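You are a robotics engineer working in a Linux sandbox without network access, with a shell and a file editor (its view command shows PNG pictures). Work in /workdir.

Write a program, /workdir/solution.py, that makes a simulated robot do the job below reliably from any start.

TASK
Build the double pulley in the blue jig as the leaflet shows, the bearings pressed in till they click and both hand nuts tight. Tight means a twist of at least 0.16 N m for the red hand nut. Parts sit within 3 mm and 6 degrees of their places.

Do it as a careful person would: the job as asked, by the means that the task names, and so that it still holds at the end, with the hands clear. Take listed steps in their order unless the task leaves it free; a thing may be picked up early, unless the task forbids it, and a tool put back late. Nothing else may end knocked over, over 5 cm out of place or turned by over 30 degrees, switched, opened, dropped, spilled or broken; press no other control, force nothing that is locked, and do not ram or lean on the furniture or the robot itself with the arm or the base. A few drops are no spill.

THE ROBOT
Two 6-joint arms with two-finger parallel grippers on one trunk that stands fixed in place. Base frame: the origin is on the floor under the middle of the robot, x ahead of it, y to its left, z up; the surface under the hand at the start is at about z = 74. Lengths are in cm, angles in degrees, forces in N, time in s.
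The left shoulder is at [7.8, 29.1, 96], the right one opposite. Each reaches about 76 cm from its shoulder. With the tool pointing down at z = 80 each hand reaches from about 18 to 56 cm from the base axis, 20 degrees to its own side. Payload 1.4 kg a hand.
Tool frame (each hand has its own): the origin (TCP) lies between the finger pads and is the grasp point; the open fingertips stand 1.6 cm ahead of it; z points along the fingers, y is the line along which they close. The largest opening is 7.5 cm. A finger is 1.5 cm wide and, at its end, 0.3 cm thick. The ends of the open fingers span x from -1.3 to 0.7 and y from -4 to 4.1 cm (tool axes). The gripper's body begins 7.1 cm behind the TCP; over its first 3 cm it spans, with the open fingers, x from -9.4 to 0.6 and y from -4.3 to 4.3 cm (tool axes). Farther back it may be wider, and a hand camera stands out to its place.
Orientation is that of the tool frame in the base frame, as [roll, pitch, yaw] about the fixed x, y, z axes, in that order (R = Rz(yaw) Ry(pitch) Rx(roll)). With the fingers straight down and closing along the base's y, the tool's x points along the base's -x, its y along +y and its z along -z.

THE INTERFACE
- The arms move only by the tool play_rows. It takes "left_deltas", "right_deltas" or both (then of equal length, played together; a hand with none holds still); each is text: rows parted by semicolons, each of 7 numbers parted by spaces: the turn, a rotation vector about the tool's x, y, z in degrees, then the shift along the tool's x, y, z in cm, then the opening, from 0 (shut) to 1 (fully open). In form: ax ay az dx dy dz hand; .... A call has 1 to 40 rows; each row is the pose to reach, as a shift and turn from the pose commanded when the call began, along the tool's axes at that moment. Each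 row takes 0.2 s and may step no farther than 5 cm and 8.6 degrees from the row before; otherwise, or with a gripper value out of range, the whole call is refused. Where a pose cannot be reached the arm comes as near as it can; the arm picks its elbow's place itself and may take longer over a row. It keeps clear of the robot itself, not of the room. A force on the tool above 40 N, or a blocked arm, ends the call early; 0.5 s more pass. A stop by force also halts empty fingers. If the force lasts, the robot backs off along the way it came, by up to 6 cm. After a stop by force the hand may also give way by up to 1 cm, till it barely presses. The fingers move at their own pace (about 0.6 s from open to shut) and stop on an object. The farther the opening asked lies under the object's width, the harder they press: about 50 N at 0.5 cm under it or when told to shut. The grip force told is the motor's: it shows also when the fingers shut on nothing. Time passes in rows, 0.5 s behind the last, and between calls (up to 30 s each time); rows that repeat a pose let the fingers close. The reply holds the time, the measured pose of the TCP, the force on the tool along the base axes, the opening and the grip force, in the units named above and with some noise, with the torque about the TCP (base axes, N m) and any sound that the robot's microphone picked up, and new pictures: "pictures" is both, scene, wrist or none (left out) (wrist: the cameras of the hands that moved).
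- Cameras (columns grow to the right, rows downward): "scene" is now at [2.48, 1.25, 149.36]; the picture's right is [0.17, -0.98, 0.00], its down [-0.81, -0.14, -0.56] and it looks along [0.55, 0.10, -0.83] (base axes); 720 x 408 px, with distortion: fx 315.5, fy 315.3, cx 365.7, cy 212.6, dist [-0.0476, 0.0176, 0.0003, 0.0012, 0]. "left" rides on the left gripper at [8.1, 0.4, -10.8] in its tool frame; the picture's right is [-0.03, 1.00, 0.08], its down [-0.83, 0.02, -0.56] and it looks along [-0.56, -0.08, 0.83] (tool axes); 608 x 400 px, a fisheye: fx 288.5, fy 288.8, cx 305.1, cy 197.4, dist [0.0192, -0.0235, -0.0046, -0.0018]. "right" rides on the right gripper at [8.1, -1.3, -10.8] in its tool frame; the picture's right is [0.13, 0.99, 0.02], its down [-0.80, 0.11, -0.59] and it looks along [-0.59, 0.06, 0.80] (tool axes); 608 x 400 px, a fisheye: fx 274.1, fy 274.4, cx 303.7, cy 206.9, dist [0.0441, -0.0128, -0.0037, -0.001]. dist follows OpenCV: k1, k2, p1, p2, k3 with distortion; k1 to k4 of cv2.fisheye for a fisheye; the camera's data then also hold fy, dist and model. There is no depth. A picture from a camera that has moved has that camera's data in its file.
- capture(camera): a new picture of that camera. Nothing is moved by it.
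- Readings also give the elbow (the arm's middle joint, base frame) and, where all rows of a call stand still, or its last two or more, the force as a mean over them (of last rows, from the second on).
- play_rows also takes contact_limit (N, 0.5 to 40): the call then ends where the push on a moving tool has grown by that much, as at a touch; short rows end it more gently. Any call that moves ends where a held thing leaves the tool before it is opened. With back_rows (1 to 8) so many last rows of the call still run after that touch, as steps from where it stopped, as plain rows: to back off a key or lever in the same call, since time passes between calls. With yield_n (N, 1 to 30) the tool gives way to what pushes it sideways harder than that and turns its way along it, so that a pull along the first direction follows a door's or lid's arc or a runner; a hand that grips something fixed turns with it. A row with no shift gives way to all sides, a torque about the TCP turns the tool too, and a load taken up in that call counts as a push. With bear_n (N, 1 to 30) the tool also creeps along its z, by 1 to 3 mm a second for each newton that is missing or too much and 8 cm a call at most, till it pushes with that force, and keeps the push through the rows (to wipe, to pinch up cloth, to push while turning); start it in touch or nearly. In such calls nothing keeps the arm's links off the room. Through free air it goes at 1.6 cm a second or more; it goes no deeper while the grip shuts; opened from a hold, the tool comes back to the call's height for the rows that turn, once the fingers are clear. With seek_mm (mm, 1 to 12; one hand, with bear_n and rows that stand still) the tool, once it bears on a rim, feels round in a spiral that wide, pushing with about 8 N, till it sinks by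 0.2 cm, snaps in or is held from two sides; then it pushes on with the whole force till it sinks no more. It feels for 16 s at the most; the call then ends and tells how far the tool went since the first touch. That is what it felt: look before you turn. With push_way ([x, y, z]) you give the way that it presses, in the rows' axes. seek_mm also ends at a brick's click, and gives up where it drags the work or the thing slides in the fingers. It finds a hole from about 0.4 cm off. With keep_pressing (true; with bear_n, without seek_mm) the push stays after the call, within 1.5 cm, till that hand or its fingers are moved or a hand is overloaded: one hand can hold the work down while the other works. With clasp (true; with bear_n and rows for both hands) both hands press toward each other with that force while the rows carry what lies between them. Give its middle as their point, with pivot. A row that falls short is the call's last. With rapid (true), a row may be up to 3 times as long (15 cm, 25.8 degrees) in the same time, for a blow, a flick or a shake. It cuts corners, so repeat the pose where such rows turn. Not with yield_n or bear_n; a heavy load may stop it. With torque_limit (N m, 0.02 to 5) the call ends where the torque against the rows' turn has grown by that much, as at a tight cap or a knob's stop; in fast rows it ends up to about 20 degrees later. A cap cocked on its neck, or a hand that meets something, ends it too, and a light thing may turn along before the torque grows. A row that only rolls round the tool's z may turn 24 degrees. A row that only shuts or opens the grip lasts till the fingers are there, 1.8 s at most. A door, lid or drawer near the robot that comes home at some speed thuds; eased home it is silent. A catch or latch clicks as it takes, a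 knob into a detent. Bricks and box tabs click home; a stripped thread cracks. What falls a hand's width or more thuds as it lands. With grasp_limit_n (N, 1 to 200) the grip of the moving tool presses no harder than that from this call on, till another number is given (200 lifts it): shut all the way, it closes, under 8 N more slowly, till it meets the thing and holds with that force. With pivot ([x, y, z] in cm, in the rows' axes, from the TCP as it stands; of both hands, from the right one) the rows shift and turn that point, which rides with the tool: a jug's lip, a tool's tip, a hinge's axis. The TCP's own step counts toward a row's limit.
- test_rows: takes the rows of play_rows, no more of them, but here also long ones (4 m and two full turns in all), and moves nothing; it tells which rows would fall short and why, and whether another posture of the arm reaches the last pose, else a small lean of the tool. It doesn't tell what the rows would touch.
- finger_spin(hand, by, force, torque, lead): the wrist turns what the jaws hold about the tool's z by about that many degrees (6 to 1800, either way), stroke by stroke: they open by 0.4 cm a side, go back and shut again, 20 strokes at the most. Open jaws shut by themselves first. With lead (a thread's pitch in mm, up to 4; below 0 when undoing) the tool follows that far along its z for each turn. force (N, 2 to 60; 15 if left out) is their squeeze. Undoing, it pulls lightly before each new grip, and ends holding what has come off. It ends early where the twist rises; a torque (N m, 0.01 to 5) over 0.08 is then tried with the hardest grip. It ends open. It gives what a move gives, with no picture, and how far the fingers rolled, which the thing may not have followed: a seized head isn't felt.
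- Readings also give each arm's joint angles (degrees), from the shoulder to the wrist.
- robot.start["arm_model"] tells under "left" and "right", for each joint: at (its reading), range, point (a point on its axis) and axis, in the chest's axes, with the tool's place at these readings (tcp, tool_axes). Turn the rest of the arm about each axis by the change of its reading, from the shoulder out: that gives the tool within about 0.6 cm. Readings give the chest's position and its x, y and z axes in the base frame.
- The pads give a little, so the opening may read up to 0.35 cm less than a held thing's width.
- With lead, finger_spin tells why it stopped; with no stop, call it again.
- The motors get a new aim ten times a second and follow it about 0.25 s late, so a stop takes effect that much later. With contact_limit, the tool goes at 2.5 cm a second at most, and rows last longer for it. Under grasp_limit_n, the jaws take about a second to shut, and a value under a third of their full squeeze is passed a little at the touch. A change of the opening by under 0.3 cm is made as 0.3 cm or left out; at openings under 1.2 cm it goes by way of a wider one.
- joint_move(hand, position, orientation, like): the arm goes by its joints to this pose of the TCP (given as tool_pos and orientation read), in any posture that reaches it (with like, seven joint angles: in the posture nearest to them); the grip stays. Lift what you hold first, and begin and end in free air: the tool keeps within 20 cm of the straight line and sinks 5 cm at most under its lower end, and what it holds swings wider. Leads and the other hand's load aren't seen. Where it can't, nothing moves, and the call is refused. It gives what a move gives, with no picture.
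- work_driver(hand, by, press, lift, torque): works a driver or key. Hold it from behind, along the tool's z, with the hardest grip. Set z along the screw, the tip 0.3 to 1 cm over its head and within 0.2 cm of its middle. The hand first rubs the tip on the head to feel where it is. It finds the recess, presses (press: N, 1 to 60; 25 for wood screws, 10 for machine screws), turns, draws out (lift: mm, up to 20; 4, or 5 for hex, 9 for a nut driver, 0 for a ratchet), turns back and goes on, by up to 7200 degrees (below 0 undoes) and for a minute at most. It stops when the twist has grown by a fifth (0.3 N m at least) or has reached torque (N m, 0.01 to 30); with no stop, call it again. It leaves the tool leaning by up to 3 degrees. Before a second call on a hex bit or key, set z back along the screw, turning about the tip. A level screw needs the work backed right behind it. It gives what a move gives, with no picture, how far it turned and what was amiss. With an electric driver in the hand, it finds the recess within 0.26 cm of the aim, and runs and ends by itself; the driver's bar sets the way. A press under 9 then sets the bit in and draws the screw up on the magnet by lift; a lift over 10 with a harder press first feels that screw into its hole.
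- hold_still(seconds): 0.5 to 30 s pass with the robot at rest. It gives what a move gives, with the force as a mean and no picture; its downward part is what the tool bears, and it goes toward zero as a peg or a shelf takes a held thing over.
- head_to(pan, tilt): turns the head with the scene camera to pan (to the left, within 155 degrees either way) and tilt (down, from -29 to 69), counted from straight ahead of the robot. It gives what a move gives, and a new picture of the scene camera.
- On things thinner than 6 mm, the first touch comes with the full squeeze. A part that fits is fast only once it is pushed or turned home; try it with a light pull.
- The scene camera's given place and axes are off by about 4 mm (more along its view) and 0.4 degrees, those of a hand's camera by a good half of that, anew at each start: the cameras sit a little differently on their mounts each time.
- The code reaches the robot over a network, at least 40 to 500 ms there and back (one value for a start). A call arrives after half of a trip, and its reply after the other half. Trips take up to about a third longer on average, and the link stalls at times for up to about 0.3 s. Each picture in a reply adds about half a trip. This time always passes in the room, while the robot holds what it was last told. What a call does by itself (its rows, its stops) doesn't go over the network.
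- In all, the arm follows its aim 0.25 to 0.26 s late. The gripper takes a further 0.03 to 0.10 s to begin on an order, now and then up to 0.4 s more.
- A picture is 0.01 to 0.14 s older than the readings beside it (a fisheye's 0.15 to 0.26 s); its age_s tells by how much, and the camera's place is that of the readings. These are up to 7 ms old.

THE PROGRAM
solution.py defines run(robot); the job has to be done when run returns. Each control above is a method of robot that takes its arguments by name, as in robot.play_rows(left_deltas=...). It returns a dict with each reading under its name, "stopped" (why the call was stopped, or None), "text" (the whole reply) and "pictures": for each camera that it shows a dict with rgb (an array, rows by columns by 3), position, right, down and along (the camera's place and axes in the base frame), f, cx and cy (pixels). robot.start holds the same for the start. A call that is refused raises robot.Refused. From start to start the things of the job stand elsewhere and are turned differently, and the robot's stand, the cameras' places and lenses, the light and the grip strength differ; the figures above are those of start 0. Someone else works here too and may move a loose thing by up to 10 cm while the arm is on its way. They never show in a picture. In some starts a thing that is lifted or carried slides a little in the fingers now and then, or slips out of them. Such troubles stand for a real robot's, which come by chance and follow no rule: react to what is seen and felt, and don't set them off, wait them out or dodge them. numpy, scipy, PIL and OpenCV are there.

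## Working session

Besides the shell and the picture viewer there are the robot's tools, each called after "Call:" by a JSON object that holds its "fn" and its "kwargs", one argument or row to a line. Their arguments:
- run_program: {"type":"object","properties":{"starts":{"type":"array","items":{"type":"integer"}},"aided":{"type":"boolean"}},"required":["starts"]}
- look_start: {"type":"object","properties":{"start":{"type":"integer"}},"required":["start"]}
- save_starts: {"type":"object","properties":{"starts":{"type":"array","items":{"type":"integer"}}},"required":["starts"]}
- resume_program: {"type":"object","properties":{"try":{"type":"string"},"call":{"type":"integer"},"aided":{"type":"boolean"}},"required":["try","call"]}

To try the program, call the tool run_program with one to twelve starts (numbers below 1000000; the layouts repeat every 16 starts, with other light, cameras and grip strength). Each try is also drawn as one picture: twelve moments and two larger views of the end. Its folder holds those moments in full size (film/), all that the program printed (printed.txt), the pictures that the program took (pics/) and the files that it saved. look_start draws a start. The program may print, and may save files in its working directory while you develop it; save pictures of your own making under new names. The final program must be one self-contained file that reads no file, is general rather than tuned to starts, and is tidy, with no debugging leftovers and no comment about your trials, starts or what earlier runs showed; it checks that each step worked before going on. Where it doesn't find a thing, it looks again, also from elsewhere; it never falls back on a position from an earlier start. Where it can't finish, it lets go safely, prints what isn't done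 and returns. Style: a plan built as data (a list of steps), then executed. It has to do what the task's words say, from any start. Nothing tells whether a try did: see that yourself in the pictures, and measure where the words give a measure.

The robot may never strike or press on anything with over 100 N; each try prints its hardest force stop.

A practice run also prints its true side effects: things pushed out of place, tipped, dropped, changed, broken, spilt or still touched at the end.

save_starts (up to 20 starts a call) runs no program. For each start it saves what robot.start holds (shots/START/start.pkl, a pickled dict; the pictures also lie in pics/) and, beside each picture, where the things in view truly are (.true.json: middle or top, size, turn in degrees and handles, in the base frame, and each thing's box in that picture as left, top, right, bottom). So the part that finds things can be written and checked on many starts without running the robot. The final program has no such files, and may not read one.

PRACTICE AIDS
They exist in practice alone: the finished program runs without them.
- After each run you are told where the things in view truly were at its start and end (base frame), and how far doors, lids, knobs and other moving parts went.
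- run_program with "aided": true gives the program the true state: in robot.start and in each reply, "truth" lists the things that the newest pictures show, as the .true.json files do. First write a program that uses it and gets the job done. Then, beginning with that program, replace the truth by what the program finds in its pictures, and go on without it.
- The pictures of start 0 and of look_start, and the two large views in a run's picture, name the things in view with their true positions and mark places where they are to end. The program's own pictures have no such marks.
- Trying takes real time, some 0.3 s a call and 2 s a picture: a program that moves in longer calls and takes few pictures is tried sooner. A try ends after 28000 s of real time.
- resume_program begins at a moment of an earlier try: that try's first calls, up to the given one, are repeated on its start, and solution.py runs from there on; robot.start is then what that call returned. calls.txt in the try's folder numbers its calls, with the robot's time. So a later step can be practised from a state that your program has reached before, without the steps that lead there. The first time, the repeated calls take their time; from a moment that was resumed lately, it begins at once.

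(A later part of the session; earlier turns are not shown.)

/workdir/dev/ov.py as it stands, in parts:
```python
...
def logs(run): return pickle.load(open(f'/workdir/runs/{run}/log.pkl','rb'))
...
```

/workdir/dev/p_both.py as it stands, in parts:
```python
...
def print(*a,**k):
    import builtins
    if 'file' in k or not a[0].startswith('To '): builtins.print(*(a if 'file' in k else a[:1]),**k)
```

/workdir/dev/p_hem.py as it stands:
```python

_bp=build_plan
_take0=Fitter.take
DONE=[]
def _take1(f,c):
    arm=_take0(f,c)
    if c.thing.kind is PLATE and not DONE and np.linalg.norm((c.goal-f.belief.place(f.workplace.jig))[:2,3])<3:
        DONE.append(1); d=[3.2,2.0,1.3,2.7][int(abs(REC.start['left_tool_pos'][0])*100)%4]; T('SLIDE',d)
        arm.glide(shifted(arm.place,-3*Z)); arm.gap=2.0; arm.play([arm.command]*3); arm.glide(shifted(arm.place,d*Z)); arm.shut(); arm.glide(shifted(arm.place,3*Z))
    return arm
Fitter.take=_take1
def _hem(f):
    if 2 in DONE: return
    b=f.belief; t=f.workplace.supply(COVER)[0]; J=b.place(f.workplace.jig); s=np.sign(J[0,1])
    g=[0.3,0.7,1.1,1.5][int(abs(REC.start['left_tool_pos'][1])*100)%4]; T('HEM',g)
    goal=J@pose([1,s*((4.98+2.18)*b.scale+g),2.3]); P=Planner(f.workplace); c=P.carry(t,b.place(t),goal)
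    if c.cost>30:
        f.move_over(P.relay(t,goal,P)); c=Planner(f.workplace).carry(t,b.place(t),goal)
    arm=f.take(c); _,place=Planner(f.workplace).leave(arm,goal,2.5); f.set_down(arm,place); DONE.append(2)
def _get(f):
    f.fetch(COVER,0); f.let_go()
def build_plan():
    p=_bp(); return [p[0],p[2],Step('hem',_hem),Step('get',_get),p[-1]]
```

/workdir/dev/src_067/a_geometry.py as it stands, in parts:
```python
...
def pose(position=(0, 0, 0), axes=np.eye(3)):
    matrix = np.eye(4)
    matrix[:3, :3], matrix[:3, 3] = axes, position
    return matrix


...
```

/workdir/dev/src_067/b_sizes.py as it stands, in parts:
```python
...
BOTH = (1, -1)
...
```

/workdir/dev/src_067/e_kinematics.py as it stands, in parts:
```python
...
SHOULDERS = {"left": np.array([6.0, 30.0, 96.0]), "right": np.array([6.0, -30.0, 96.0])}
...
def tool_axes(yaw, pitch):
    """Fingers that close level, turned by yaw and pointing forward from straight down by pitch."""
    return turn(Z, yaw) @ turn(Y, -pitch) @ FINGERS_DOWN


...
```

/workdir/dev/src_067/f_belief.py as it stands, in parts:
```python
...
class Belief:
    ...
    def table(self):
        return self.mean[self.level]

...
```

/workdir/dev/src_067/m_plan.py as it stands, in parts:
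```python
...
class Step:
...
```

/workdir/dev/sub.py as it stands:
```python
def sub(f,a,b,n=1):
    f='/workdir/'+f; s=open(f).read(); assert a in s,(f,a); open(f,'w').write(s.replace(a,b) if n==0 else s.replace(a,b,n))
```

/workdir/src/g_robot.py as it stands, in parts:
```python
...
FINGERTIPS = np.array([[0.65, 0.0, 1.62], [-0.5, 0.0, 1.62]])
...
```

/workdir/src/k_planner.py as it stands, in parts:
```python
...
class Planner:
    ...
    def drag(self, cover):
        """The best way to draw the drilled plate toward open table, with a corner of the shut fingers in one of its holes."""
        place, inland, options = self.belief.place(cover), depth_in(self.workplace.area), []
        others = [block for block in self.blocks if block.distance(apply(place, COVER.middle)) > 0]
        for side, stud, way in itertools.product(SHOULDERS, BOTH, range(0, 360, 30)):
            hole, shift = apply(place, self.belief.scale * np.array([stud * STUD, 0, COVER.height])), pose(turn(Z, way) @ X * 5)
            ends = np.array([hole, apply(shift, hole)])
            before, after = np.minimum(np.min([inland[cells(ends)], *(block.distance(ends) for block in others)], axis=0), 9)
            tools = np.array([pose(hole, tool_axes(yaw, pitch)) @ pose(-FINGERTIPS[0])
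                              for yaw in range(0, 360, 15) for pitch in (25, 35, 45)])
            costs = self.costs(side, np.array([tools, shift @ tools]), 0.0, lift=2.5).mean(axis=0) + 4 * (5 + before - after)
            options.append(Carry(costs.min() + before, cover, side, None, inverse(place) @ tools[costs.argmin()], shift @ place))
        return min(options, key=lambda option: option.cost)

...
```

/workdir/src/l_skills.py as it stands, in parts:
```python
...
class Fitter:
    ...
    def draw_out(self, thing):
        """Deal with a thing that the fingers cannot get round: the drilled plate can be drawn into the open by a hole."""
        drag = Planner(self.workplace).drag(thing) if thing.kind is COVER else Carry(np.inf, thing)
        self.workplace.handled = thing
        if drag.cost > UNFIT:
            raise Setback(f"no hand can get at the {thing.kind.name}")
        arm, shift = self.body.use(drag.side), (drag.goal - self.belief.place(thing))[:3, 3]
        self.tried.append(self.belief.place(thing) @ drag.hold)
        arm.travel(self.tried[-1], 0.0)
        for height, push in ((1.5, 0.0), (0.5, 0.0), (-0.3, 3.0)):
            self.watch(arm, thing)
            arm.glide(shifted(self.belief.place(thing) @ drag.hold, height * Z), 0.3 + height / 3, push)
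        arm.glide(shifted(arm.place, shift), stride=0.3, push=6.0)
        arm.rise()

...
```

```bash
cd /workdir && for s in 281 270 279 272; do echo == $s; grep -A3 SLIDE runs/069_start$s/trace.txt | cut -c1-135; done; echo; awk '/STEP hem/{on=1} on' runs/069_start281/trace.txt | cut -c1-150 | sed -n 1,34p
```

```text
== 281
27 SLIDE 2.0
35   fit      l stud1 q0.71/2.5/383  base[0.30 0.27 8.97] y-0.5 t0.8 pinch[-0.87 4.34 6.14] op0.84 F-3 TRUE d[-0.3 -2.1 -0.0] t1
37   enter    l stud1 q0.71/3.7/382  base[0.04 0.40 2.94] y0.0 t0.7 pinch[-0.82 4.41 6.14] op0.84 F-3 TRUE d[-0.2 -2.0 -0.1] t1
39   enter    l stud1 q0.68/2.0/388  base[0.06 0.13 3.11] y-0.1 t0.4 pinch[-0.88 4.19 6.18] op0.84 F-2 TRUE d[-0.3 -2.1 0.0] t1
== 270
31 SLIDE 3.2
38 SETBACK the studded plate slipped out of the fingers
39   examine stud1 [46.01 4.64 76.34]
48   examined False 0.09/t0 0.08/t0 0.08/t180 0.08/t180 0.08/t0 0.08/t0
== 279
27 SLIDE 1.3
35   fit      l stud1 q0.59/4.6/403  base[1.31 1.06 8.33] y0.6 t4.9 pinch[-1.22 3.14 6.23] op0.81 F-2 TRUE d[-0.3 -0.6 0.4] t5
37   enter    l stud1 q0.61/2.8/407  base[0.17 0.06 3.01] y0.3 t0.4 pinch[-1.74 3.19 6.03] op0.81 F-3 TRUE d[-0.3 -0.5 0.5] t1
39   enter    l stud1 q0.67/2.4/384  base[-0.04 0.06 2.01] y-0.0 t0.3 pinch[-1.74 3.11 6.04] op0.81 F-3 TRUE d[-0.3 -0.6 0.4] t1
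== 272
27 SLIDE 2.0
34 SETBACK the studded plate slipped out of the fingers
35   examine stud1 [51.57 11.66 75.89]
44   examined False 0.20/t167 0.12/t0 0.11/t0 0.10/t0 0.08/t175 0.08/t180

48 STEP hem cpu 21 scale 0.982
48 HEM 0.7
48  take dril3 right cost 51.1 pitch 15 roll 0 at [51.87 -20.04] q [ 14  53  76  41 -12 -50] to [37.00 -2.86] [ 43  44  95  29 -11 -43]
51   take     r dril3 q0.91/0.8/164  base[-27.42 0.46 -0.84] y-24.0 t0.3 pinch[-0.46 0.24 11.04] op5.70 F1 TRUE d[-0.3 -2.1 -0.1] t0
53   close_in r dril3 q0.80/1.4/205  base[-27.43 0.47 -0.84] y-24.1 t0.3 pinch[0.06 0.23 2.12] op5.70 F-1 TRUE d[-0.3 -2.1 -0.1] t0
55   close_in r dril3 q0.73/2.0/202  base[-27.41 0.48 -0.82] y-24.1 t0.3 pinch[0.03 0.21 0.49] op5.70 F-0 TRUE d[-0.3 -2.1 -0.0] t0
57   close_in r dril3 q0.70/1.9/203  base[-27.35 0.47 -0.82] y-24.1 t0.3 pinch[0.09 0.02 0.78] op5.70 F1 TRUE d[-0.3 -2.1 -0.0] t0
59   grasp    r dril3 q0.71/1.5/189  base[-27.38 0.53 -0.80] y-24.1 t0.3 pinch[0.00 0.01 0.68] op4.25 F-0 TRUE d[-0.4 -2.1 -0.0] t0
61   take     r dril3 q0.70/1.0/189  base[-27.36 0.61 2.14] y-24.1 t0.4 pinch[0.02 0.02 0.70] op4.25 F-3 TRUE d[-0.4 -2.1 -0.0] t0
64   set_down r dril3 q0.76/2.3/190  base[-9.83 15.37 9.38] y-1.1 t1.2 pinch[0.04 0.06 0.67] op4.25 F-2 TRUE d[-0.3 -2.0 0.0] t1
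66   set_down r dril3 q0.81/2.2/190  base[-9.49 15.55 -0.83] y-1.2 t0.5 pinch[-0.02 0.03 0.66] op4.25 F-2 TRUE d[-0.3 -2.1 0.0] t1
70   move_ove r dril3 q0.78/1.8/157  base[-9.56 15.44 -1.97] y-1.2 t0.1 pinch[-0.02 0.13 12.30] op5.67 F1 TRUE d[-0.3 -2.1 0.1] t0
70  take dril3 left cost 40.7 pitch 50 roll 4 at [36.90 -1.65] q [-32  41 119 -11  39  45] to [59.52 9.21] [-10  75  38  54  48  71]
73   take     l dril3 q0.50/1.6/78  base[-9.52 15.41 -1.97] y-0.9 t0.1 pinch[-0.10 1.45 12.67] op5.70 F-0 TRUE d[-0.2 -2.0 0.1] t0
75   close_in l dril3 q0.52/4.9/192  base[-9.27 15.60 -1.97] y-0.6 t0.1 pinch[0.26 0.06 2.37] op5.70 F1 TRUE d[-0.4 -1.8 0.1] t0 !whee10:0.25/2
77   close_in l dril3 q0.51/6.5/185 NO base[-9.31 15.59 -2.00] y-0.7 t0.1 pinch[-0.24 0.10 1.15] op5.70 F1 TRUE d[-0.4 -1.8 0.1] t0 !hand8:0.61/7
79   close_in l dril3 q0.40/4.8/185  base[-9.08 15.64 -2.04] y-0.6 t0.2 pinch[0.15 0.35 1.28] op5.70 F0 TRUE d[-0.5 -1.6 0.1] t0 !hand8:0.59/7
81   close_in l dril3 q0.35/5.0/184 NO base[-9.06 15.61 -2.03] y-0.5 t0.2 pinch[0.37 -0.03 1.20] op5.70 F0 TRUE d[-0.4 -1.6 0.1] t0
83   close_in l dril3 q0.43/5.0/184  base[-9.17 15.76 -2.03] y-1.1 t0.2 pinch[0.09 0.21 1.17] op5.70 F-1 TRUE d[-0.6 -1.7 0.1] t0
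85 SETBACK the fingers shut to 0.0 cm, which does not suit the drilled plate
86 HEM 0.7
86  take dril3 left cost 48.4 pitch 15 roll 0 at [36.61 -1.73] q [-42  48  89  36  11  44] to [41.81 56.18] [  37   60   66   72   -2 -176]
88   take     l dril3 q0.06/2.0/151 NO base[-9.16 15.77 -2.02] y-1.1 t0.2 pinch[-0.07 0.45 12.39] op5.64 F0 TRUE d[-2.8 -1.5 0.2] t0
88   found dril3 [39.21 -2.66 74.05]
88 SETBACK the drilled plate is not where it was
88 HEM 0.7
88  take dril3 left cost 50.5 pitch -0 roll 0 at [39.21 -2.56] q [-45  63  60  60   0  45] to [47.60 36.50] [  12   44   99   41    0 -170]
90   take     l dril3 q0.58/0.8/207  base[-9.74 13.16 -2.00] y-3.2 t0.2 pinch[-0.00 0.05 12.33] op5.64 F-0 TRUE d[-0.2 -2.1 0.2] t0
92   close_in l dril3 q0.52/1.5/206  base[-9.73 13.19 -2.00] y-3.2 t0.1 pinch[0.06 -0.01 1.93] op5.64 F-0 TRUE d[-0.3 -2.0 0.1] t0
94   close_in l dril3 q0.55/1.8/206  base[-9.72 13.20 -2.00] y-3.2 t0.1 pinch[-0.01 -0.07 0.81] op5.64 F-0 TRUE d[-0.3 -2.0 0.1] t0
96   grasp    l dril3 q0.56/2.0/193  base[-9.73 13.26 -2.00] y-3.2 t0.1 pinch[0.04 0.01 0.84] op4.25 F2 TRUE d[-0.2 -2.0 0.1] t0
98   take     l dril3 q0.64/1.5/193  base[-9.71 13.30 1.06] y-3.2 t0.1 pinch[0.01 0.00 0.85] op4.25 F-1 TRUE d[-0.3 -2.1 0.0] t0
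101   set_down l dril3 q0.83/1.0/194  base[29.07 4.11 9.71] y88.2 t0.4 pinch[0.04 0.00 0.85] op4.25 F-2 TRUE d[-0.0 -2.0 0.1] t1
103   set_down l dril3 q0.69/2.7/193  base[29.94 3.81 -0.31] y88.7 t0.1 pinch[-0.01 -0.01 0.88] op4.25 F-2 TRUE d[-0.0 -2.1 -0.0] t0
```

```bash
cd /workdir && for s in 270 279 272; do echo == $s $(grep HEM runs/069_start$s/trace.txt); awk '/STEP get/{on=1} on' runs/069_start$s/trace.txt | grep -v "examine \|set_down\|missing" | cut -c1-140 | sed -n 2,24p; done
```

```text
== 270 85 HEM 1.5
129   found dril3 [54.04 7.76 75.73]
138   examined True 0.68/t169 0.68/t169 0.68/t169 0.68/t169 0.68/t11 0.68/t11 [54.01 7.38 1.30] t11 TRUE d[-0.4 2.0 0.3] t11
138   right dril3 left cost 1 pitch 31 roll -1 rel 20 w 4.32 cant 0
138  take dril3 left cost 1.2 pitch 31 roll -1 at [53.86 8.09] q [-22  64  55  46  25  55] to [53.86 8.09] [-22  64  55  46  25  55]
140   take     l dril3 q0.84/1.2/145  base[-1.11 8.57 -0.65] y0.0 t11.1 pinch[-0.54 0.68 11.15] op5.66 F-1 TRUE d[-0.4 2.0 0.3] t11
142   close_in l dril3 q0.16/3.2/205 NO base[-1.11 8.57 -0.65] y0.0 t11.1 pinch[-0.01 -0.55 3.45] op5.66 F-0 TRUE d[-5.3 -4.8 1.6] t0
142 SETBACK the drilled plate does not show between the fingers
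145   found dril3 [58.57 14.25 74.97]
154   examined True 0.65/t180 0.65/t180 0.65/t180 0.65/t180 0.65/t0 0.65/t0 [58.81 14.16 0.00] t0 TRUE d[-0.5 2.0 0.3] t0
154  take dril3 left cost 6.7 pitch 40 roll 0 at [58.62 14.85] q [-12  70  49  45  35  60] to [46.33 3.65] [ -40   81  -16  152  -25 -146]
156   take     l dril3 q0.47/1.7/110  base[-6.92 15.02 -2.01] y-177.5 t0.1 pinch[0.39 0.08 12.39] op5.66 F-0 TRUE d[-0.5 2.0 0.3] t0
158   close_in l dril3 q0.47/2.3/198  base[-6.95 15.10 -2.01] y-177.8 t0.1 pinch[0.05 -0.38 2.34] op5.66 F-0 TRUE d[-0.4 2.0 0.3] t0
160   close_in l dril3 q0.53/1.4/197  base[-6.94 15.12 -2.01] y-177.7 t0.1 pinch[-0.04 -0.01 1.02] op5.66 F1 TRUE d[-0.4 2.0 0.3] t0
162   grasp    l dril3 q0.55/0.6/185  base[-6.97 15.13 -2.01] y-177.6 t0.2 pinch[-0.09 0.03 1.06] op4.16 F1 TRUE d[-0.4 2.0 0.3] t0
164   take     l dril3 q0.60/0.2/185  base[-6.92 15.08 1.04] y-177.7 t0.2 pinch[-0.09 0.03 1.06] op4.16 F-2 TRUE d[-0.4 2.0 0.2] t0
164   resting [37.00 -19.00 74.69] t0 pitch 40 [-57  60  70  13   1   5]
172 STEP take the hands away cpu 108 scale 0.968
== 279 44 HEM 0.3
90   found dril3 [59.87 5.09 74.23]
99   examined True 0.63/t0 0.63/t0 0.63/t0 0.63/t180 0.63/t0 0.63/t180 [60.54 4.80 0.00] t0 TRUE d[-0.2 -0.6 0.3] t0
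99   drag left cost 7 hold [-4.97 -0.47 1.99] pitch 45 shift [5.00 0.00]
101   draw_out l dril3 q0.74/1.3/254  base[1.19 -8.29 -1.99] y175.3 t0.2 pinch[-3.44 3.06 12.14] op0.00 F-0 TRUE d[-0.2 -0.6 0.3] t0
103   draw_out l dril3 q0.81/1.2/138  base[1.17 -8.31 -1.98] y175.4 t0.2 pinch[-2.94 2.86 3.03] op0.00 F-2 TRUE d[-0.2 -0.6 0.3] t0
105   draw_out l dril3 q0.78/1.9/112  base[1.15 -8.28 -1.98] y175.5 t0.2 pinch[-3.29 3.03 1.77] op0.00 F1 TRUE d[-0.2 -0.7 0.3] t0
110   found dril3 [59.86 5.08 74.21]
119   examined True 0.64/t0 0.64/t180 0.64/t0 0.64/t180 0.64/t180 0.64/t180 [60.49 4.81 0.00] t0 TRUE d[-0.2 -0.6 0.3] t0
119   drag left cost 7 hold [-4.97 -0.46 1.99] pitch 45 shift [5.00 0.00]
121   draw_out l dril3 q0.73/1.2/254  base[1.21 -8.26 -1.99] y175.8 t0.2 pinch[-3.44 3.00 11.96] op0.00 F-0 TRUE d[-0.3 -0.6 0.3] t0
123   draw_out l dril3 q0.83/1.0/132  base[1.22 -8.25 -1.99] y175.7 t0.2 pinch[-3.15 2.64 2.92] op0.00 F0 TRUE d[-0.3 -0.6 0.3] t0
125   draw_out l dril3 q0.77/1.8/120  base[1.25 -8.25 -1.98] y175.7 t0.1 pinch[-3.07 3.11 2.02] op0.00 F-0 TRUE d[-0.3 -0.6 0.3] t0
130   found dril3 [59.62 5.35 74.24]
139   examined True 0.64/t0 0.64/t0 0.64/t0 0.64/t180 0.64/t180 0.64/t180 [60.27 5.06 0.00] t0 TRUE d[-0.2 -0.5 0.3] t0
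139  take dril3 left cost 40.9 pitch 50 roll 0 at [60.20 5.89] q [-14  78  38  42  47  63] to [52.68 1.84] [ -38   85  -48  182  -33 -145]
141   take     l dril3 q0.69/1.0/118  base[1.57 -8.11 -1.99] y177.9 t0.2 pinch[-0.82 -0.69 12.70] op5.70 F-1 TRUE d[-0.3 -0.5 0.3] t0
143   close_in l dril3 q0.61/2.8/196  base[1.51 -8.12 -1.99] y177.5 t0.2 pinch[0.21 0.11 2.97] op5.70 F1 TRUE d[-0.2 -0.6 0.3] t0
145   close_in l dril3 q0.53/4.9/189  base[1.64 -8.10 -1.99] y177.2 t0.2 pinch[0.26 0.49 1.32] op5.70 F-0 TRUE d[-0.3 -0.4 0.3] t0 !bush9:0.
147   close_in l dril3 q0.53/4.5/190  base[1.64 -8.17 -2.00] y177.1 t0.2 pinch[0.04 0.43 1.51] op5.70 F1 TRUE d[-0.2 -0.4 0.3] t0 !bush9:0.4
149   close_in l dril3 q0.64/5.4/189  base[1.70 -8.18 -2.01] y177.2 t0.2 pinch[0.14 0.49 1.38] op5.70 F1 TRUE d[-0.2 -0.4 0.3] t0 !bush9:0.3
151   close_in l dril3 q0.53/3.7/190  base[1.63 -8.18 -2.01] y177.2 t0.2 pinch[0.06 0.47 1.51] op5.70 F0 TRUE d[-0.2 -0.4 0.3] t0 !bush9:0.3
153   close_in l dril3 q0.61/5.0/189  base[1.60 -8.14 -2.01] y177.3 t0.2 pinch[0.04 0.55 1.40] op5.70 F-0 TRUE d[-0.2 -0.5 0.3] t0
155   close_in l dril3 q0.61/4.6/189  base[1.61 -8.17 -2.01] y177.2 t0.2 pinch[-0.04 0.51 1.44] op5.70 F2 TRUE d[-0.2 -0.5 0.3] t0
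== 272 77 HEM 1.1
99   found dril3 [59.58 13.14 74.92]
108   examined True 0.65/t1 0.65/t1 0.65/t1 0.65/t1 0.65/t1 0.65/t179 [59.64 13.14 0.93] t1 TRUE d[-0.2 0.1 -0.0] t0
108  take dril3 left cost 19.9 pitch 30 roll 5 at [59.53 13.73] q [-14  71  42  53  26  72] to [51.57 12.23] [-18  46  78  41  25  67]
110   take     l dril3 q0.75/2.2/164  base[-1.04 8.19 -1.03] y-0.0 t1.0 pinch[-0.40 -0.23 11.66] op5.69 F0 TRUE d[-0.2 0.2 -0.0] t0
112   close_in l dril3 q0.81/2.1/201  base[-1.02 8.15 -1.05] y-0.0 t0.6 pinch[-0.08 0.14 1.95] op5.69 F-1 TRUE d[-0.2 0.2 -0.1] t0 !bear6:0.
114   close_in l dril3 q0.81/2.5/199  base[-0.99 8.13 -1.07] y0.0 t0.5 pinch[0.07 0.32 0.81] op5.69 F-0 TRUE d[-0.2 0.1 -0.1] t0
116   close_in l dril3 q0.82/1.9/199  base[-0.98 8.12 -1.07] y0.0 t0.3 pinch[0.07 0.32 1.01] op5.69 F0 TRUE d[-0.3 0.1 -0.1] t0
118   close_in l dril3 q0.81/1.6/199  base[-0.97 8.11 -1.08] y0.0 t0.3 pinch[0.03 0.33 1.00] op5.69 F-0 TRUE d[-0.3 0.1 -0.1] t0 !bear6:0.33
120   close_in l dril3 q0.76/1.2/198  base[-0.94 8.10 -1.08] y0.0 t0.3 pinch[0.09 0.42 0.63] op5.69 F0 TRUE d[-0.3 0.1 -0.1] t0
122   close_in l dril3 q0.79/1.4/199  base[-0.94 8.10 -1.08] y0.0 t0.2 pinch[-0.06 0.40 0.75] op5.69 F0 TRUE d[-0.3 0.1 -0.1] t0
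124   close_in l dril3 q0.79/1.1/199  base[-0.94 8.10 -1.08] y0.1 t0.2 pinch[-0.04 0.41 0.77] op5.69 F-1 TRUE d[-0.3 0.1 -0.1] t0
126   grasp    l dril3 q0.80/1.6/188  base[-0.92 8.24 -1.09] y0.0 t0.1 pinch[-0.05 -0.00 0.71] op4.24 F1 TRUE d[-0.4 0.1 -0.2] t0
128   take     l dril3 q0.77/3.1/185  base[-0.99 8.32 1.90] y-0.3 t0.3 pinch[-0.01 0.02 0.78] op4.24 F-1 TRUE d[-0.3 0.1 -0.1] t0
128   resting [40.01 45.49 74.14] t5 pitch 30 [ 22  29 130  -8  -6  -5]
136 STEP take the hands away cpu 87 scale 0.982
```

```bash
cd /workdir/dev && python3 - <<'E'
import ov,numpy as np
L=[l for l in ov.logs('069_start279')[0] if isinstance(l[2],dict)]
for n in list(range(104,109))+list(range(124,129)):
    c,kw,r=L[n-1]; t=[u for u in r.get('truth',[]) if u['name'].startswith('dril')]
    print(n,c,r['left_tool_pos'],r['left_wrist_force'],t and (t[0]['centre'],t[0].get('turn')))
E
python3 ov.py 069_start279 dril 103- 105- 125-
```

```text
104 play_rows [60.15, 10.18, 75.94] [-0.1, -1.1, 0.7] ([60.7, 5.4, 73.5], None)Traceback (most recent call last):
  File "<stdin>", line 5, in <module>
KeyError: 'left_tool_pos'
```

View /workdir/dev/v0.png

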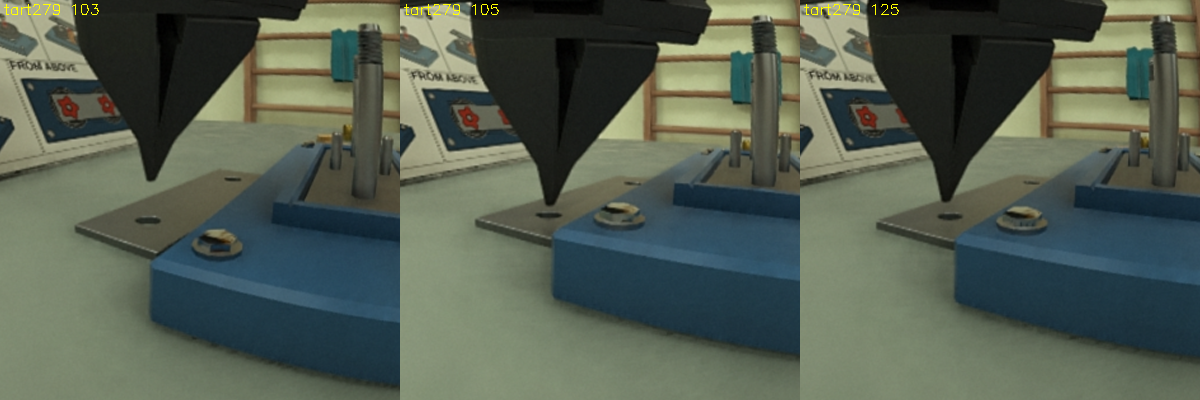

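```bash
cd /workdir/dev && python3 - <<'E'
import ov,numpy as np
L=[l for l in ov.logs('069_start279')[0] if isinstance(l[2],dict)]
for n in [104,106,107,108,124,126,127,128]:
    c,kw,r=L[n-1]; t=[u for u in r.get('truth',[]) if u['name'].startswith('dril')]
    print(n,c,r['left_tool_pos'],r['left_orientation'],r['left_wrist_force'],r['stopped'],len(kw['left_deltas'].split(';')))
print(L[103][2]['truth'][0])
E
```

```text
104 play_rows [60.15, 10.18, 75.94] [178.3, 45.7, 132.7] [-0.1, -1.1, 0.7] None 7
106 play_rows [60.08, 10.24, 75.11] [178.7, 45.2, 133.0] [1.6, -0.3, 4.3] None 8
107 play_rows [60.58, 10.35, 74.91] [-169.6, 37.1, 139.8] [-11.5, 4.2, 13.6] None 21
108 play_rows [60.55, 10.37, 86.77] [-169.3, 37.3, 139.9] [2.3, -0.9, 0.6] None 17
124 play_rows [60.33, 10.19, 76.17] [177.8, 45.8, 132.4] [2.5, -0.8, -0.4] None 7
126 play_rows [59.86, 10.25, 75.45] [178.4, 45.0, 132.9] [0.1, 0.0, 2.6] None 9
127 play_rows [60.2, 10.58, 74.93] [-170.6, 36.3, 139.4] [-11.1, 4.2, 12.5] None 21
128 play_rows [60.1, 10.55, 86.56] [-170.3, 36.4, 139.5] [4.5, -1.3, 1.2] None 16
{'name': 'studded side plate', 'centre': [52.9, 3.3, 78.4], 'size': [13.6, 4.3, 6.3], 'yaw': -83.0, 'tilt': 0, 'foot_top_z': [75.3, 81.5]}
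```

```bash
cd /workdir && python3 - <<'E'
import sys; sys.path.insert(0,'dev')
from sub import sub
sub('src/k_planner.py','''with a corner of the shut fingers in one of its holes."""''','''with a corner of the shut fingers in one of its holes.
        The hand goes sideways, since going ahead would wedge its fingers against the table."""''')
sub('src/k_planner.py',"itertools.product(SHOULDERS, BOTH, range(0, 360, 30))","itertools.product(SHOULDERS, BOTH, range(0, 360, 15))")
sub('src/k_planner.py','''pose(hole, tool_axes(yaw, pitch)) @ pose(-FINGERTIPS[0])
                              for yaw in range(0, 360, 15) for pitch in (25, 35, 45)])''','''pose(hole, tool_axes(way + aside, pitch)) @ pose(-FINGERTIPS[0])
                              for aside in (-90, -80, 80, 90) for pitch in (20, 28, 36, 44)])''')
sub('src/l_skills.py',"((1.5, 0.0), (0.5, 0.0), (-0.3, 3.0))","((1.5, 0.0), (0.5, 0.0), (-0.3, 2.0))")
sub('src/l_skills.py',"stride=0.3, push=6.0)","stride=0.3, push=2.0)")
sub('dev/p_hem.py',"g=[0.3,0.7,1.1,1.5]","g=[0.3,0.5,0.4,0.2]")
sub('dev/p_hem.py',"return [p[0],p[2],Step('hem',_hem)","return [p[0],p[1],p[2],Step('hem',_hem)")
sub('dev/p_hem.py',"d=[3.2,2.0,1.3,2.7]","d=[1.0,1.6,1.3,0.8]")
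E
dev/build.sh dev/p_hem.py
```

```text
2440 solution.py
```

Call:
{"fn": "run_program", "kwargs": {
  "starts": [279,270,278],
  "aided": true
}}

```text
start 279: the program ran to its end; ended at 589 s after 245 calls; force stops 0; side effects: none; picture: runs/070_start279/film.png
truly, at the start (base frame, cm): studded side plate middle [62.7, 10.7, 76.5], turned -59.0 degrees; orange cable guard middle [67.4, 22.1, 75.4], turned 66.0 degrees; drilled side plate middle [56.0, -21.6, 74.6], turned 129.0 degrees; brass bush middle [55.9, 25.9, 74.4], turned 56.0 degrees; black pulley wheel middle [43.3, 30.3, 74.4], turned -55.0 degrees; white spacer middle [51.3, 18.6, 73.8], turned -113.0 degrees; brass bush middle [57.3, -30.6, 74.4], turned 0.0 degrees; black pulley wheel middle [33.5, -8.5, 74.4], turned 180.0 degrees; white spacer middle [45.8, -1.4, 73.8], turned 109.0 degrees; ball bearing middle [38.5, -1.7, 73.8], turned 83.0 degrees; red hand nut middle [43.2, 8.5, 74.5], turned 124.0 degrees; red hand nut middle [33.1, 11.1, 74.5], turned 51.0 degrees
truly, at the end (base frame, cm): studded side plate middle [52.9, 3.3, 78.4], turned -83.0 degrees; orange cable guard middle [67.4, 22.1, 75.4], turned 66.0 degrees; drilled side plate middle [43.1, 46.1, 73.5], turned -150.0 degrees; brass bush middle [55.9, 25.9, 74.4], turned 56.0 degrees; black pulley wheel middle [43.3, 30.3, 74.4], turned -55.0 degrees; white spacer middle [51.3, 18.6, 73.8], turned -113.0 degrees; brass bush middle [57.3, -30.6, 74.4], turned 0.0 degrees; black pulley wheel middle [33.5, -8.5, 74.4], turned 180.0 degrees; white spacer middle [45.8, -1.4, 73.8], turned 109.0 degrees; ball bearing middle [38.5, -1.7, 73.8], turned 83.0 degrees; red hand nut middle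 [43.2, 8.5, 74.5], turned 124.0 degrees; ball bearing middle [63.6, 31.6, 73.8], turned 133.0 degrees; red hand nut middle [33.1, 11.1, 74.5], turned 51.0 degrees; yellow weight plate middle [30.7, 82.8, 77.0], turned 7.0 degrees; red weight plate middle [30.2, 87.1, 78.9], turned 7.0 degrees; blue weight plate middle [29.6, 91.5, 77.8], turned 7.0 degrees
To lay the studded plate in the jig: the studded plate slipped out of the fingers.
To get: the fingers shut to 0.0 cm, which does not suit the drilled plate.
To get: the fingers shut to 0.0 cm, which does not suit the drilled plate.
To get: the fingers shut to 0.0 cm, which does not suit the drilled plate.
To get: the drilled plate does not show between the fingers.
To get: the fingers shut to 0.0 cm, which does not suit the drilled plate.
The pulley is built.

start 270: the program ran to its end; ended at 944 s after 352 calls; force stops 0; side effects: none; picture: runs/070_start270/film.png
truly, at the start (base frame, cm): studded side plate middle [48.6, 33.6, 77.6], turned 165.0 degrees; orange cable guard middle [34.5, 22.7, 76.5], turned -18.0 degrees; drilled side plate middle [60.0, -13.3, 75.8], turned 78.0 degrees; brass bush middle [50.9, 16.9, 75.5], turned -48.0 degrees; black pulley wheel middle [56.8, -1.7, 75.5], turned -95.0 degrees; white spacer middle [53.0, 3.8, 74.9], turned 148.0 degrees; brass bush middle [43.6, -42.8, 75.5], turned 158.0 degrees; black pulley wheel middle [51.8, -22.4, 75.5], turned -93.0 degrees; white spacer middle [49.5, -9.9, 74.9], turned -9.0 degrees; ball bearing middle [39.6, 30.6, 74.9], turned -93.0 degrees; red hand nut middle [35.8, -6.3, 75.6], turned 78.0 degrees; ball bearing middle [53.1, -31.9, 74.9], turned 5.0 degrees; red hand nut middle [27.9,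 28.3, 75.6], turned -94.0 degrees
truly, at the end (base frame, cm): studded side plate middle [46.5, 2.5, 79.5], turned 102.0 degrees; orange cable guard middle [34.5, 22.7, 76.5], turned -18.0 degrees; drilled side plate middle [53.6, 5.3, 75.9], turned 100.0 degrees; brass bush middle [50.9, 16.9, 75.5], turned -48.0 degrees; black pulley wheel middle [56.8, -1.7, 75.5], turned -95.0 degrees; white spacer middle [34.5, 9.5, 74.9], turned 117.0 degrees; brass bush middle [43.6, -42.8, 75.5], turned 158.0 degrees; black pulley wheel middle [51.8, -22.4, 75.5], turned -93.0 degrees; white spacer middle [49.5, -9.9, 74.9], turned -9.0 degrees; ball bearing middle [39.6, 30.6, 74.9], turned -93.0 degrees; red hand nut middle [35.8, -6.3, 75.6], turned 78.0 degrees; ball bearing middle [53.1, -31.9, 74.9], turned 5.0 degrees; red hand nut middle [27.9, 28.3, 75.6], turned -94.0 degrees
To lay the studded plate in the jig: the studded plate slipped out of the fingers.
To get: the fingers do not get round the drilled plate.
To get: the fingers do not get round the drilled plate.
To get: the fingers do not get round the drilled plate.
To get: the fingers do not get round the drilled plate.
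To get: the fingers do not get round the drilled plate.
To get: the fingers do not get round the drilled plate.
To get: the fingers do not get round the drilled plate.
Not done: get.

start 278: the program ran to its end; ended at 492 s after 232 calls; force stops 0; side effects: none; picture: runs/070_start278/film.png
truly, at the start (base frame, cm): studded side plate middle [54.4, 37.3, 76.4], turned -11.0 degrees; orange cable guard middle [33.5, 27.4, 75.3], turned -29.0 degrees; drilled side plate middle [51.9, -21.8, 74.6], turned -65.0 degrees; brass bush middle [46.6, 24.7, 74.3], turned -55.0 degrees; black pulley wheel middle [37.9, 35.9, 74.3], turned -4.0 degrees; white spacer middle [45.1, 19.1, 73.7], turned 48.0 degrees; brass bush middle [31.6, 13.5, 74.3], turned 45.0 degrees; black pulley wheel middle [39.2, -21.2, 74.3], turned 107.0 degrees; white spacer middle [36.7, -9.8, 73.7], turned -110.0 degrees; ball bearing middle [53.0, 8.3, 73.7], turned -149.0 degrees; red hand nut middle [32.4, -31.2, 74.4], turned -173.0 degrees; ball bearing middle [30.9, 8.6, 73.7], turned -105.0 degrees; red hand nut middle [33.0, 0.2, 74.4], turned 67.0 degrees; plate rest middle [52.2, -22.2, 73.8], turned -92.0 degrees
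truly, at the end (base frame, cm): studded side plate middle [45.6, 4.7, 78.3], turned -89.0 degrees; orange cable guard middle [33.5, 27.4, 75.3], turned -29.0 degrees; drilled side plate middle [53.1, 5.8, 74.3], turned 90.0 degrees; brass bush middle [46.6, 24.7, 74.3], turned -55.0 degrees; black pulley wheel middle [37.9, 35.9, 74.3], turned -4.0 degrees; white spacer middle [45.1, 19.1, 73.7], turned 48.0 degrees; brass bush middle [31.6, 13.5, 74.3], turned 45.0 degrees; black pulley wheel middle [39.2, -21.2, 74.3], turned 107.0 degrees; white spacer middle [36.7, -9.8, 73.7], turned -110.0 degrees; ball bearing middle [53.1, 8.3, 73.7], turned -149.0 degrees; red hand nut middle [32.4, -31.2, 74.4], turned -173.0 degrees; ball bearing middle [30.9, 8.6, 73.7], turned -105.0 degrees; red hand nut middle [33.0, 0.2, 74.4], turned 67.0 degrees; yellow weight plate middle [31.6, 85.9, 76.9], turned 1.0 degrees
To get: the fingers do not get round the drilled plate.
To get: the fingers do not get round the drilled plate.
To get: the fingers do not get round the drilled plate.
To get: the fingers do not get round the drilled plate.
To get: the fingers do not get round the drilled plate.
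To get: the fingers do not get round the drilled plate.
To get: the fingers do not get round the drilled plate.
Not done: get.
```

```bash
cd /workdir && for s in 279 270 278; do echo == $s $(grep HEM runs/070_start$s/trace.txt); awk '/STEP get/{on=1} on' runs/070_start$s/trace.txt | grep -E "examined|drag|right dril| take dril|SETBACK" | sed -E 's/(0\.[0-9]+\/t[0-9]+ ){6}//; s/ q \[.*//' | cut -c1-120 | head -16; done;  awk '/STEP get/{on=1} on' runs/070_start270/trace.txt | grep close_in | head -5 | cut -c1-120
```

```text
== 279 85 HEM 0.3
140   examined True [59.58 4.33 0.00] t0 TRUE d[-0.3 -0.7 0.3] t0
140   drag left cost 6 hold [4.81 0.24 2.08] pitch 36 shift [4.33 2.50]
160   examined True [61.59 5.92 0.00] t0 TRUE d[-0.3 -0.7 0.3] t0
160  take dril3 left cost 20.2 pitch 40 roll 0 at [61.38 6.60]
170 SETBACK the fingers shut to 0.0 cm, which does not suit the drilled plate
171  take dril3 left cost 24.1 pitch 45 roll 0 at [61.36 6.73]
181 SETBACK the fingers shut to 0.0 cm, which does not suit the drilled plate
182  take dril3 left cost 26.0 pitch 40 roll 0 at [61.23 6.48]
196 SETBACK the fingers shut to 0.0 cm, which does not suit the drilled plate
197  take dril3 left cost 28.5 pitch 45 roll 0 at [61.57 6.55]
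203 SETBACK the drilled plate does not show between the fingers
215   examined True [62.24 5.58 0.00] t0 TRUE d[-0.4 -0.7 0.3] t0
215  take dril3 left cost 26.3 pitch 40 roll 0 at [61.89 6.21]
225 SETBACK the fingers shut to 0.0 cm, which does not suit the drilled plate
226  take dril3 left cost 30.1 pitch 50 roll 0 at [62.05 6.45]
== 270 104 HEM 0.2
138   examined True [54.69 3.49 1.37] t11 TRUE d[1.1 -1.8 0.2] t11
138   right dril3 left cost 16 pitch 26 roll 2 rel 16 w 4.32 cant 0
138  take dril3 left cost 16.2 pitch 26 roll 2 at [54.52 4.11]
158 SETBACK the fingers do not get round the drilled plate
170   examined True [54.54 3.54 1.30] t11 TRUE d[0.9 -1.7 0.3] t11
170   right dril3 left cost 18 pitch 42 roll 2 rel 32 w 4.32 cant 0
170  take dril3 left cost 18.3 pitch 42 roll 2 at [54.36 4.38]
190 SETBACK the fingers do not get round the drilled plate
202   examined True [54.57 3.58 1.42] t11 TRUE d[1.0 -1.7 0.3] t11
202   right dril3 left cost 19 pitch 26 roll 2 rel 16 w 4.32 cant 0
202  take dril3 left cost 19.1 pitch 26 roll 2 at [54.42 4.21]
222 SETBACK the fingers do not get round the drilled plate
234   examined True [54.52 3.61 1.33] t10 TRUE d[0.9 -1.7 0.3] t11
234   right dril3 left cost 21 pitch 46 roll 2 rel 36 w 4.32 cant 0
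234  take dril3 left cost 21.1 pitch 46 roll 2 at [54.34 4.50]
254 SETBACK the fingers do not get round the drilled plate
== 278 48 HEM 0.3
80   examined True [53.15 4.83 0.80] t8 TRUE d[0.1 -1.0 -0.4] t7
80  take dril3 left cost 31.8 pitch 22 roll 0 at [53.14 5.19]
100 SETBACK the fingers do not get round the drilled plate
101  take dril3 left cost 41.0 pitch 18 roll -0 at [52.89 5.22]
121 SETBACK the fingers do not get round the drilled plate
122  take dril3 left cost 44.8 pitch 33 roll -0 at [52.84 5.47]
142 SETBACK the fingers do not get round the drilled plate
143  take dril3 left cost 50.0 pitch 18 roll -0 at [52.80 5.24]
163 SETBACK the fingers do not get round the drilled plate
164  take dril3 right cost 52.0 pitch 42 roll 0 at [52.77 4.13]
186 SETBACK the fingers do not get round the drilled plate
187  take dril3 left cost 51.5 pitch 13 roll -0 at [52.77 5.33]
209 SETBACK the fingers do not get round the drilled plate
210  take dril3 left cost 54.5 pitch 28 roll -0 at [52.73 5.51]
230 SETBACK the fingers do not get round the drilled plate
142   close_in l dril3 q0.69/2.1/205  base[1.29 -7.74 -0.58] y177.7 t10.8 pinch[0.09 -0.24 3.71] op5.70 F0 TRUE d[1.0 -1
144   close_in l dril3 q0.69/1.3/204  base[1.26 -7.75 -0.63] y177.6 t10.9 pinch[-0.04 -0.21 1.73] op5.70 F3 TRUE d[1.0 -
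146   close_in l dril3 q0.70/0.5/205  base[1.25 -7.76 -0.63] y177.6 t10.8 pinch[-0.10 0.19 3.37] op5.70 F-0 TRUE d[1.0 -
148   close_in l dril3 q0.68/0.6/204  base[1.24 -7.75 -0.64] y177.6 t10.8 pinch[-0.07 0.13 1.83] op5.70 F3 TRUE d[0.9 -1
150   close_in l dril3 q0.69/0.8/205  base[1.24 -7.75 -0.64] y177.6 t10.8 pinch[-0.10 0.13 3.44] op5.30 F-0 TRUE d[0.9 -
```

```bash
cd /workdir && awk '$1>=160 && $1<=196' runs/070_start279/trace.txt | cut -c1-175; cd dev; python3 ov.py 070_start279 dril 168- 179- 194-
```

```text
160   examined True 0.68/t180 0.68/t180 0.68/t180 0.68/t180 0.68/t180 0.68/t0 [61.59 5.92 0.00] t0 TRUE d[-0.3 -0.7 0.3] t0
160  take dril3 left cost 20.2 pitch 40 roll 0 at [61.38 6.60] q [-17  76  39  39  32  50] to [52.27 3.24] [-26  44  89  11  19  25]
162   take     l dril3 q0.67/2.8/204  base[-2.35 9.63 -1.94] y-17.3 t0.0 pinch[-0.64 -1.32 12.36] op7.03 F-0 TRUE d[-0.2 -0.6 0.3] t0
164   close_in l dril3 q0.71/3.0/254  base[-2.38 9.64 -1.94] y-17.4 t0.1 pinch[-0.22 -0.11 1.79] op7.03 F-1 TRUE d[-0.2 -0.6 0.3] t0 !jig0:0.49/7
166   close_in l dril3 q0.68/4.8/239  base[-2.40 9.59 -1.95] y-17.4 t0.1 pinch[0.06 0.20 1.04] op7.03 F-0 TRUE d[-0.3 -0.6 0.3] t0
168   close_in l dril3 q0.69/4.3/248  base[-2.36 9.55 -1.95] y-17.4 t0.1 pinch[-0.14 0.12 0.94] op7.03 F1 TRUE d[-0.3 -0.6 0.3] t0
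170 SETBACK the fingers shut to 0.0 cm, which does not suit the drilled plate
171  take dril3 left cost 24.1 pitch 45 roll 0 at [61.36 6.73] q [-15  72  49  29  37  49] to [52.23 3.29] [-25  42  95   2  21  24]
173   take     l dril3 q0.69/1.6/163  base[-2.18 9.44 -1.95] y-12.7 t0.1 pinch[-0.07 -0.08 12.45] op6.99 F1 TRUE d[-0.3 -0.7 0.3] t0
175   close_in l dril3 q0.78/6.6/254 NO base[-2.19 9.44 -1.95] y-12.7 t0.1 pinch[0.20 -0.16 2.11] op6.99 F-1 TRUE d[-0.3 -0.7 0.3] t0
177   close_in l dril3 q0.74/8.8/239 NO base[-2.19 9.44 -1.94] y-12.7 t0.1 pinch[0.19 -0.14 1.28] op6.99 F-2 TRUE d[-0.3 -0.7 0.3] t0
179   close_in l dril3 q0.72/7.9/225 NO base[-2.20 9.44 -1.93] y-12.7 t0.1 pinch[-0.01 0.15 1.18] op6.99 F-1 TRUE d[-0.3 -0.7 0.3] t0
181 SETBACK the fingers shut to 0.0 cm, which does not suit the drilled plate
182  take dril3 left cost 26.0 pitch 40 roll 0 at [61.23 6.48] q [-17  73  47  32  30  45] to [52.26 3.24] [-26  44  88  11  19  25]
184   take     l dril3 q0.70/1.9/187  base[-2.14 9.74 -1.93] y-10.9 t0.1 pinch[-0.39 -0.15 12.92] op7.03 F1 TRUE d[-0.4 -0.6 0.3] t0
186   close_in l dril3 q0.73/7.1/254 NO base[-2.15 9.74 -1.92] y-10.9 t0.1 pinch[-0.03 -0.31 1.87] op7.03 F0 TRUE d[-0.4 -0.6 0.3] t0
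188   close_in l dril3 q0.69/9.2/241 NO base[-2.15 9.74 -1.91] y-10.9 t0.1 pinch[0.35 -0.05 1.20] op7.03 F-2 TRUE d[-0.4 -0.6 0.3] t0
190   close_in l dril3 q0.64/6.8/248 NO base[-2.15 9.74 -1.91] y-10.8 t0.2 pinch[-0.03 -0.07 0.80] op7.03 F0 TRUE d[-0.4 -0.6 0.3] t0
192   close_in l dril3 q0.64/8.7/250 NO base[-2.15 9.74 -1.90] y-10.8 t0.2 pinch[-0.08 -0.08 0.85] op7.03 F0 TRUE d[-0.4 -0.6 0.3] t0
194   close_in l dril3 q0.61/7.7/254 NO base[-2.16 9.74 -1.89] y-10.8 t0.2 pinch[0.02 -0.17 0.92] op7.03 F2 TRUE d[-0.4 -0.6 0.3] t0
196 SETBACK the fingers shut to 0.0 cm, which does not suit the drilled plate
```

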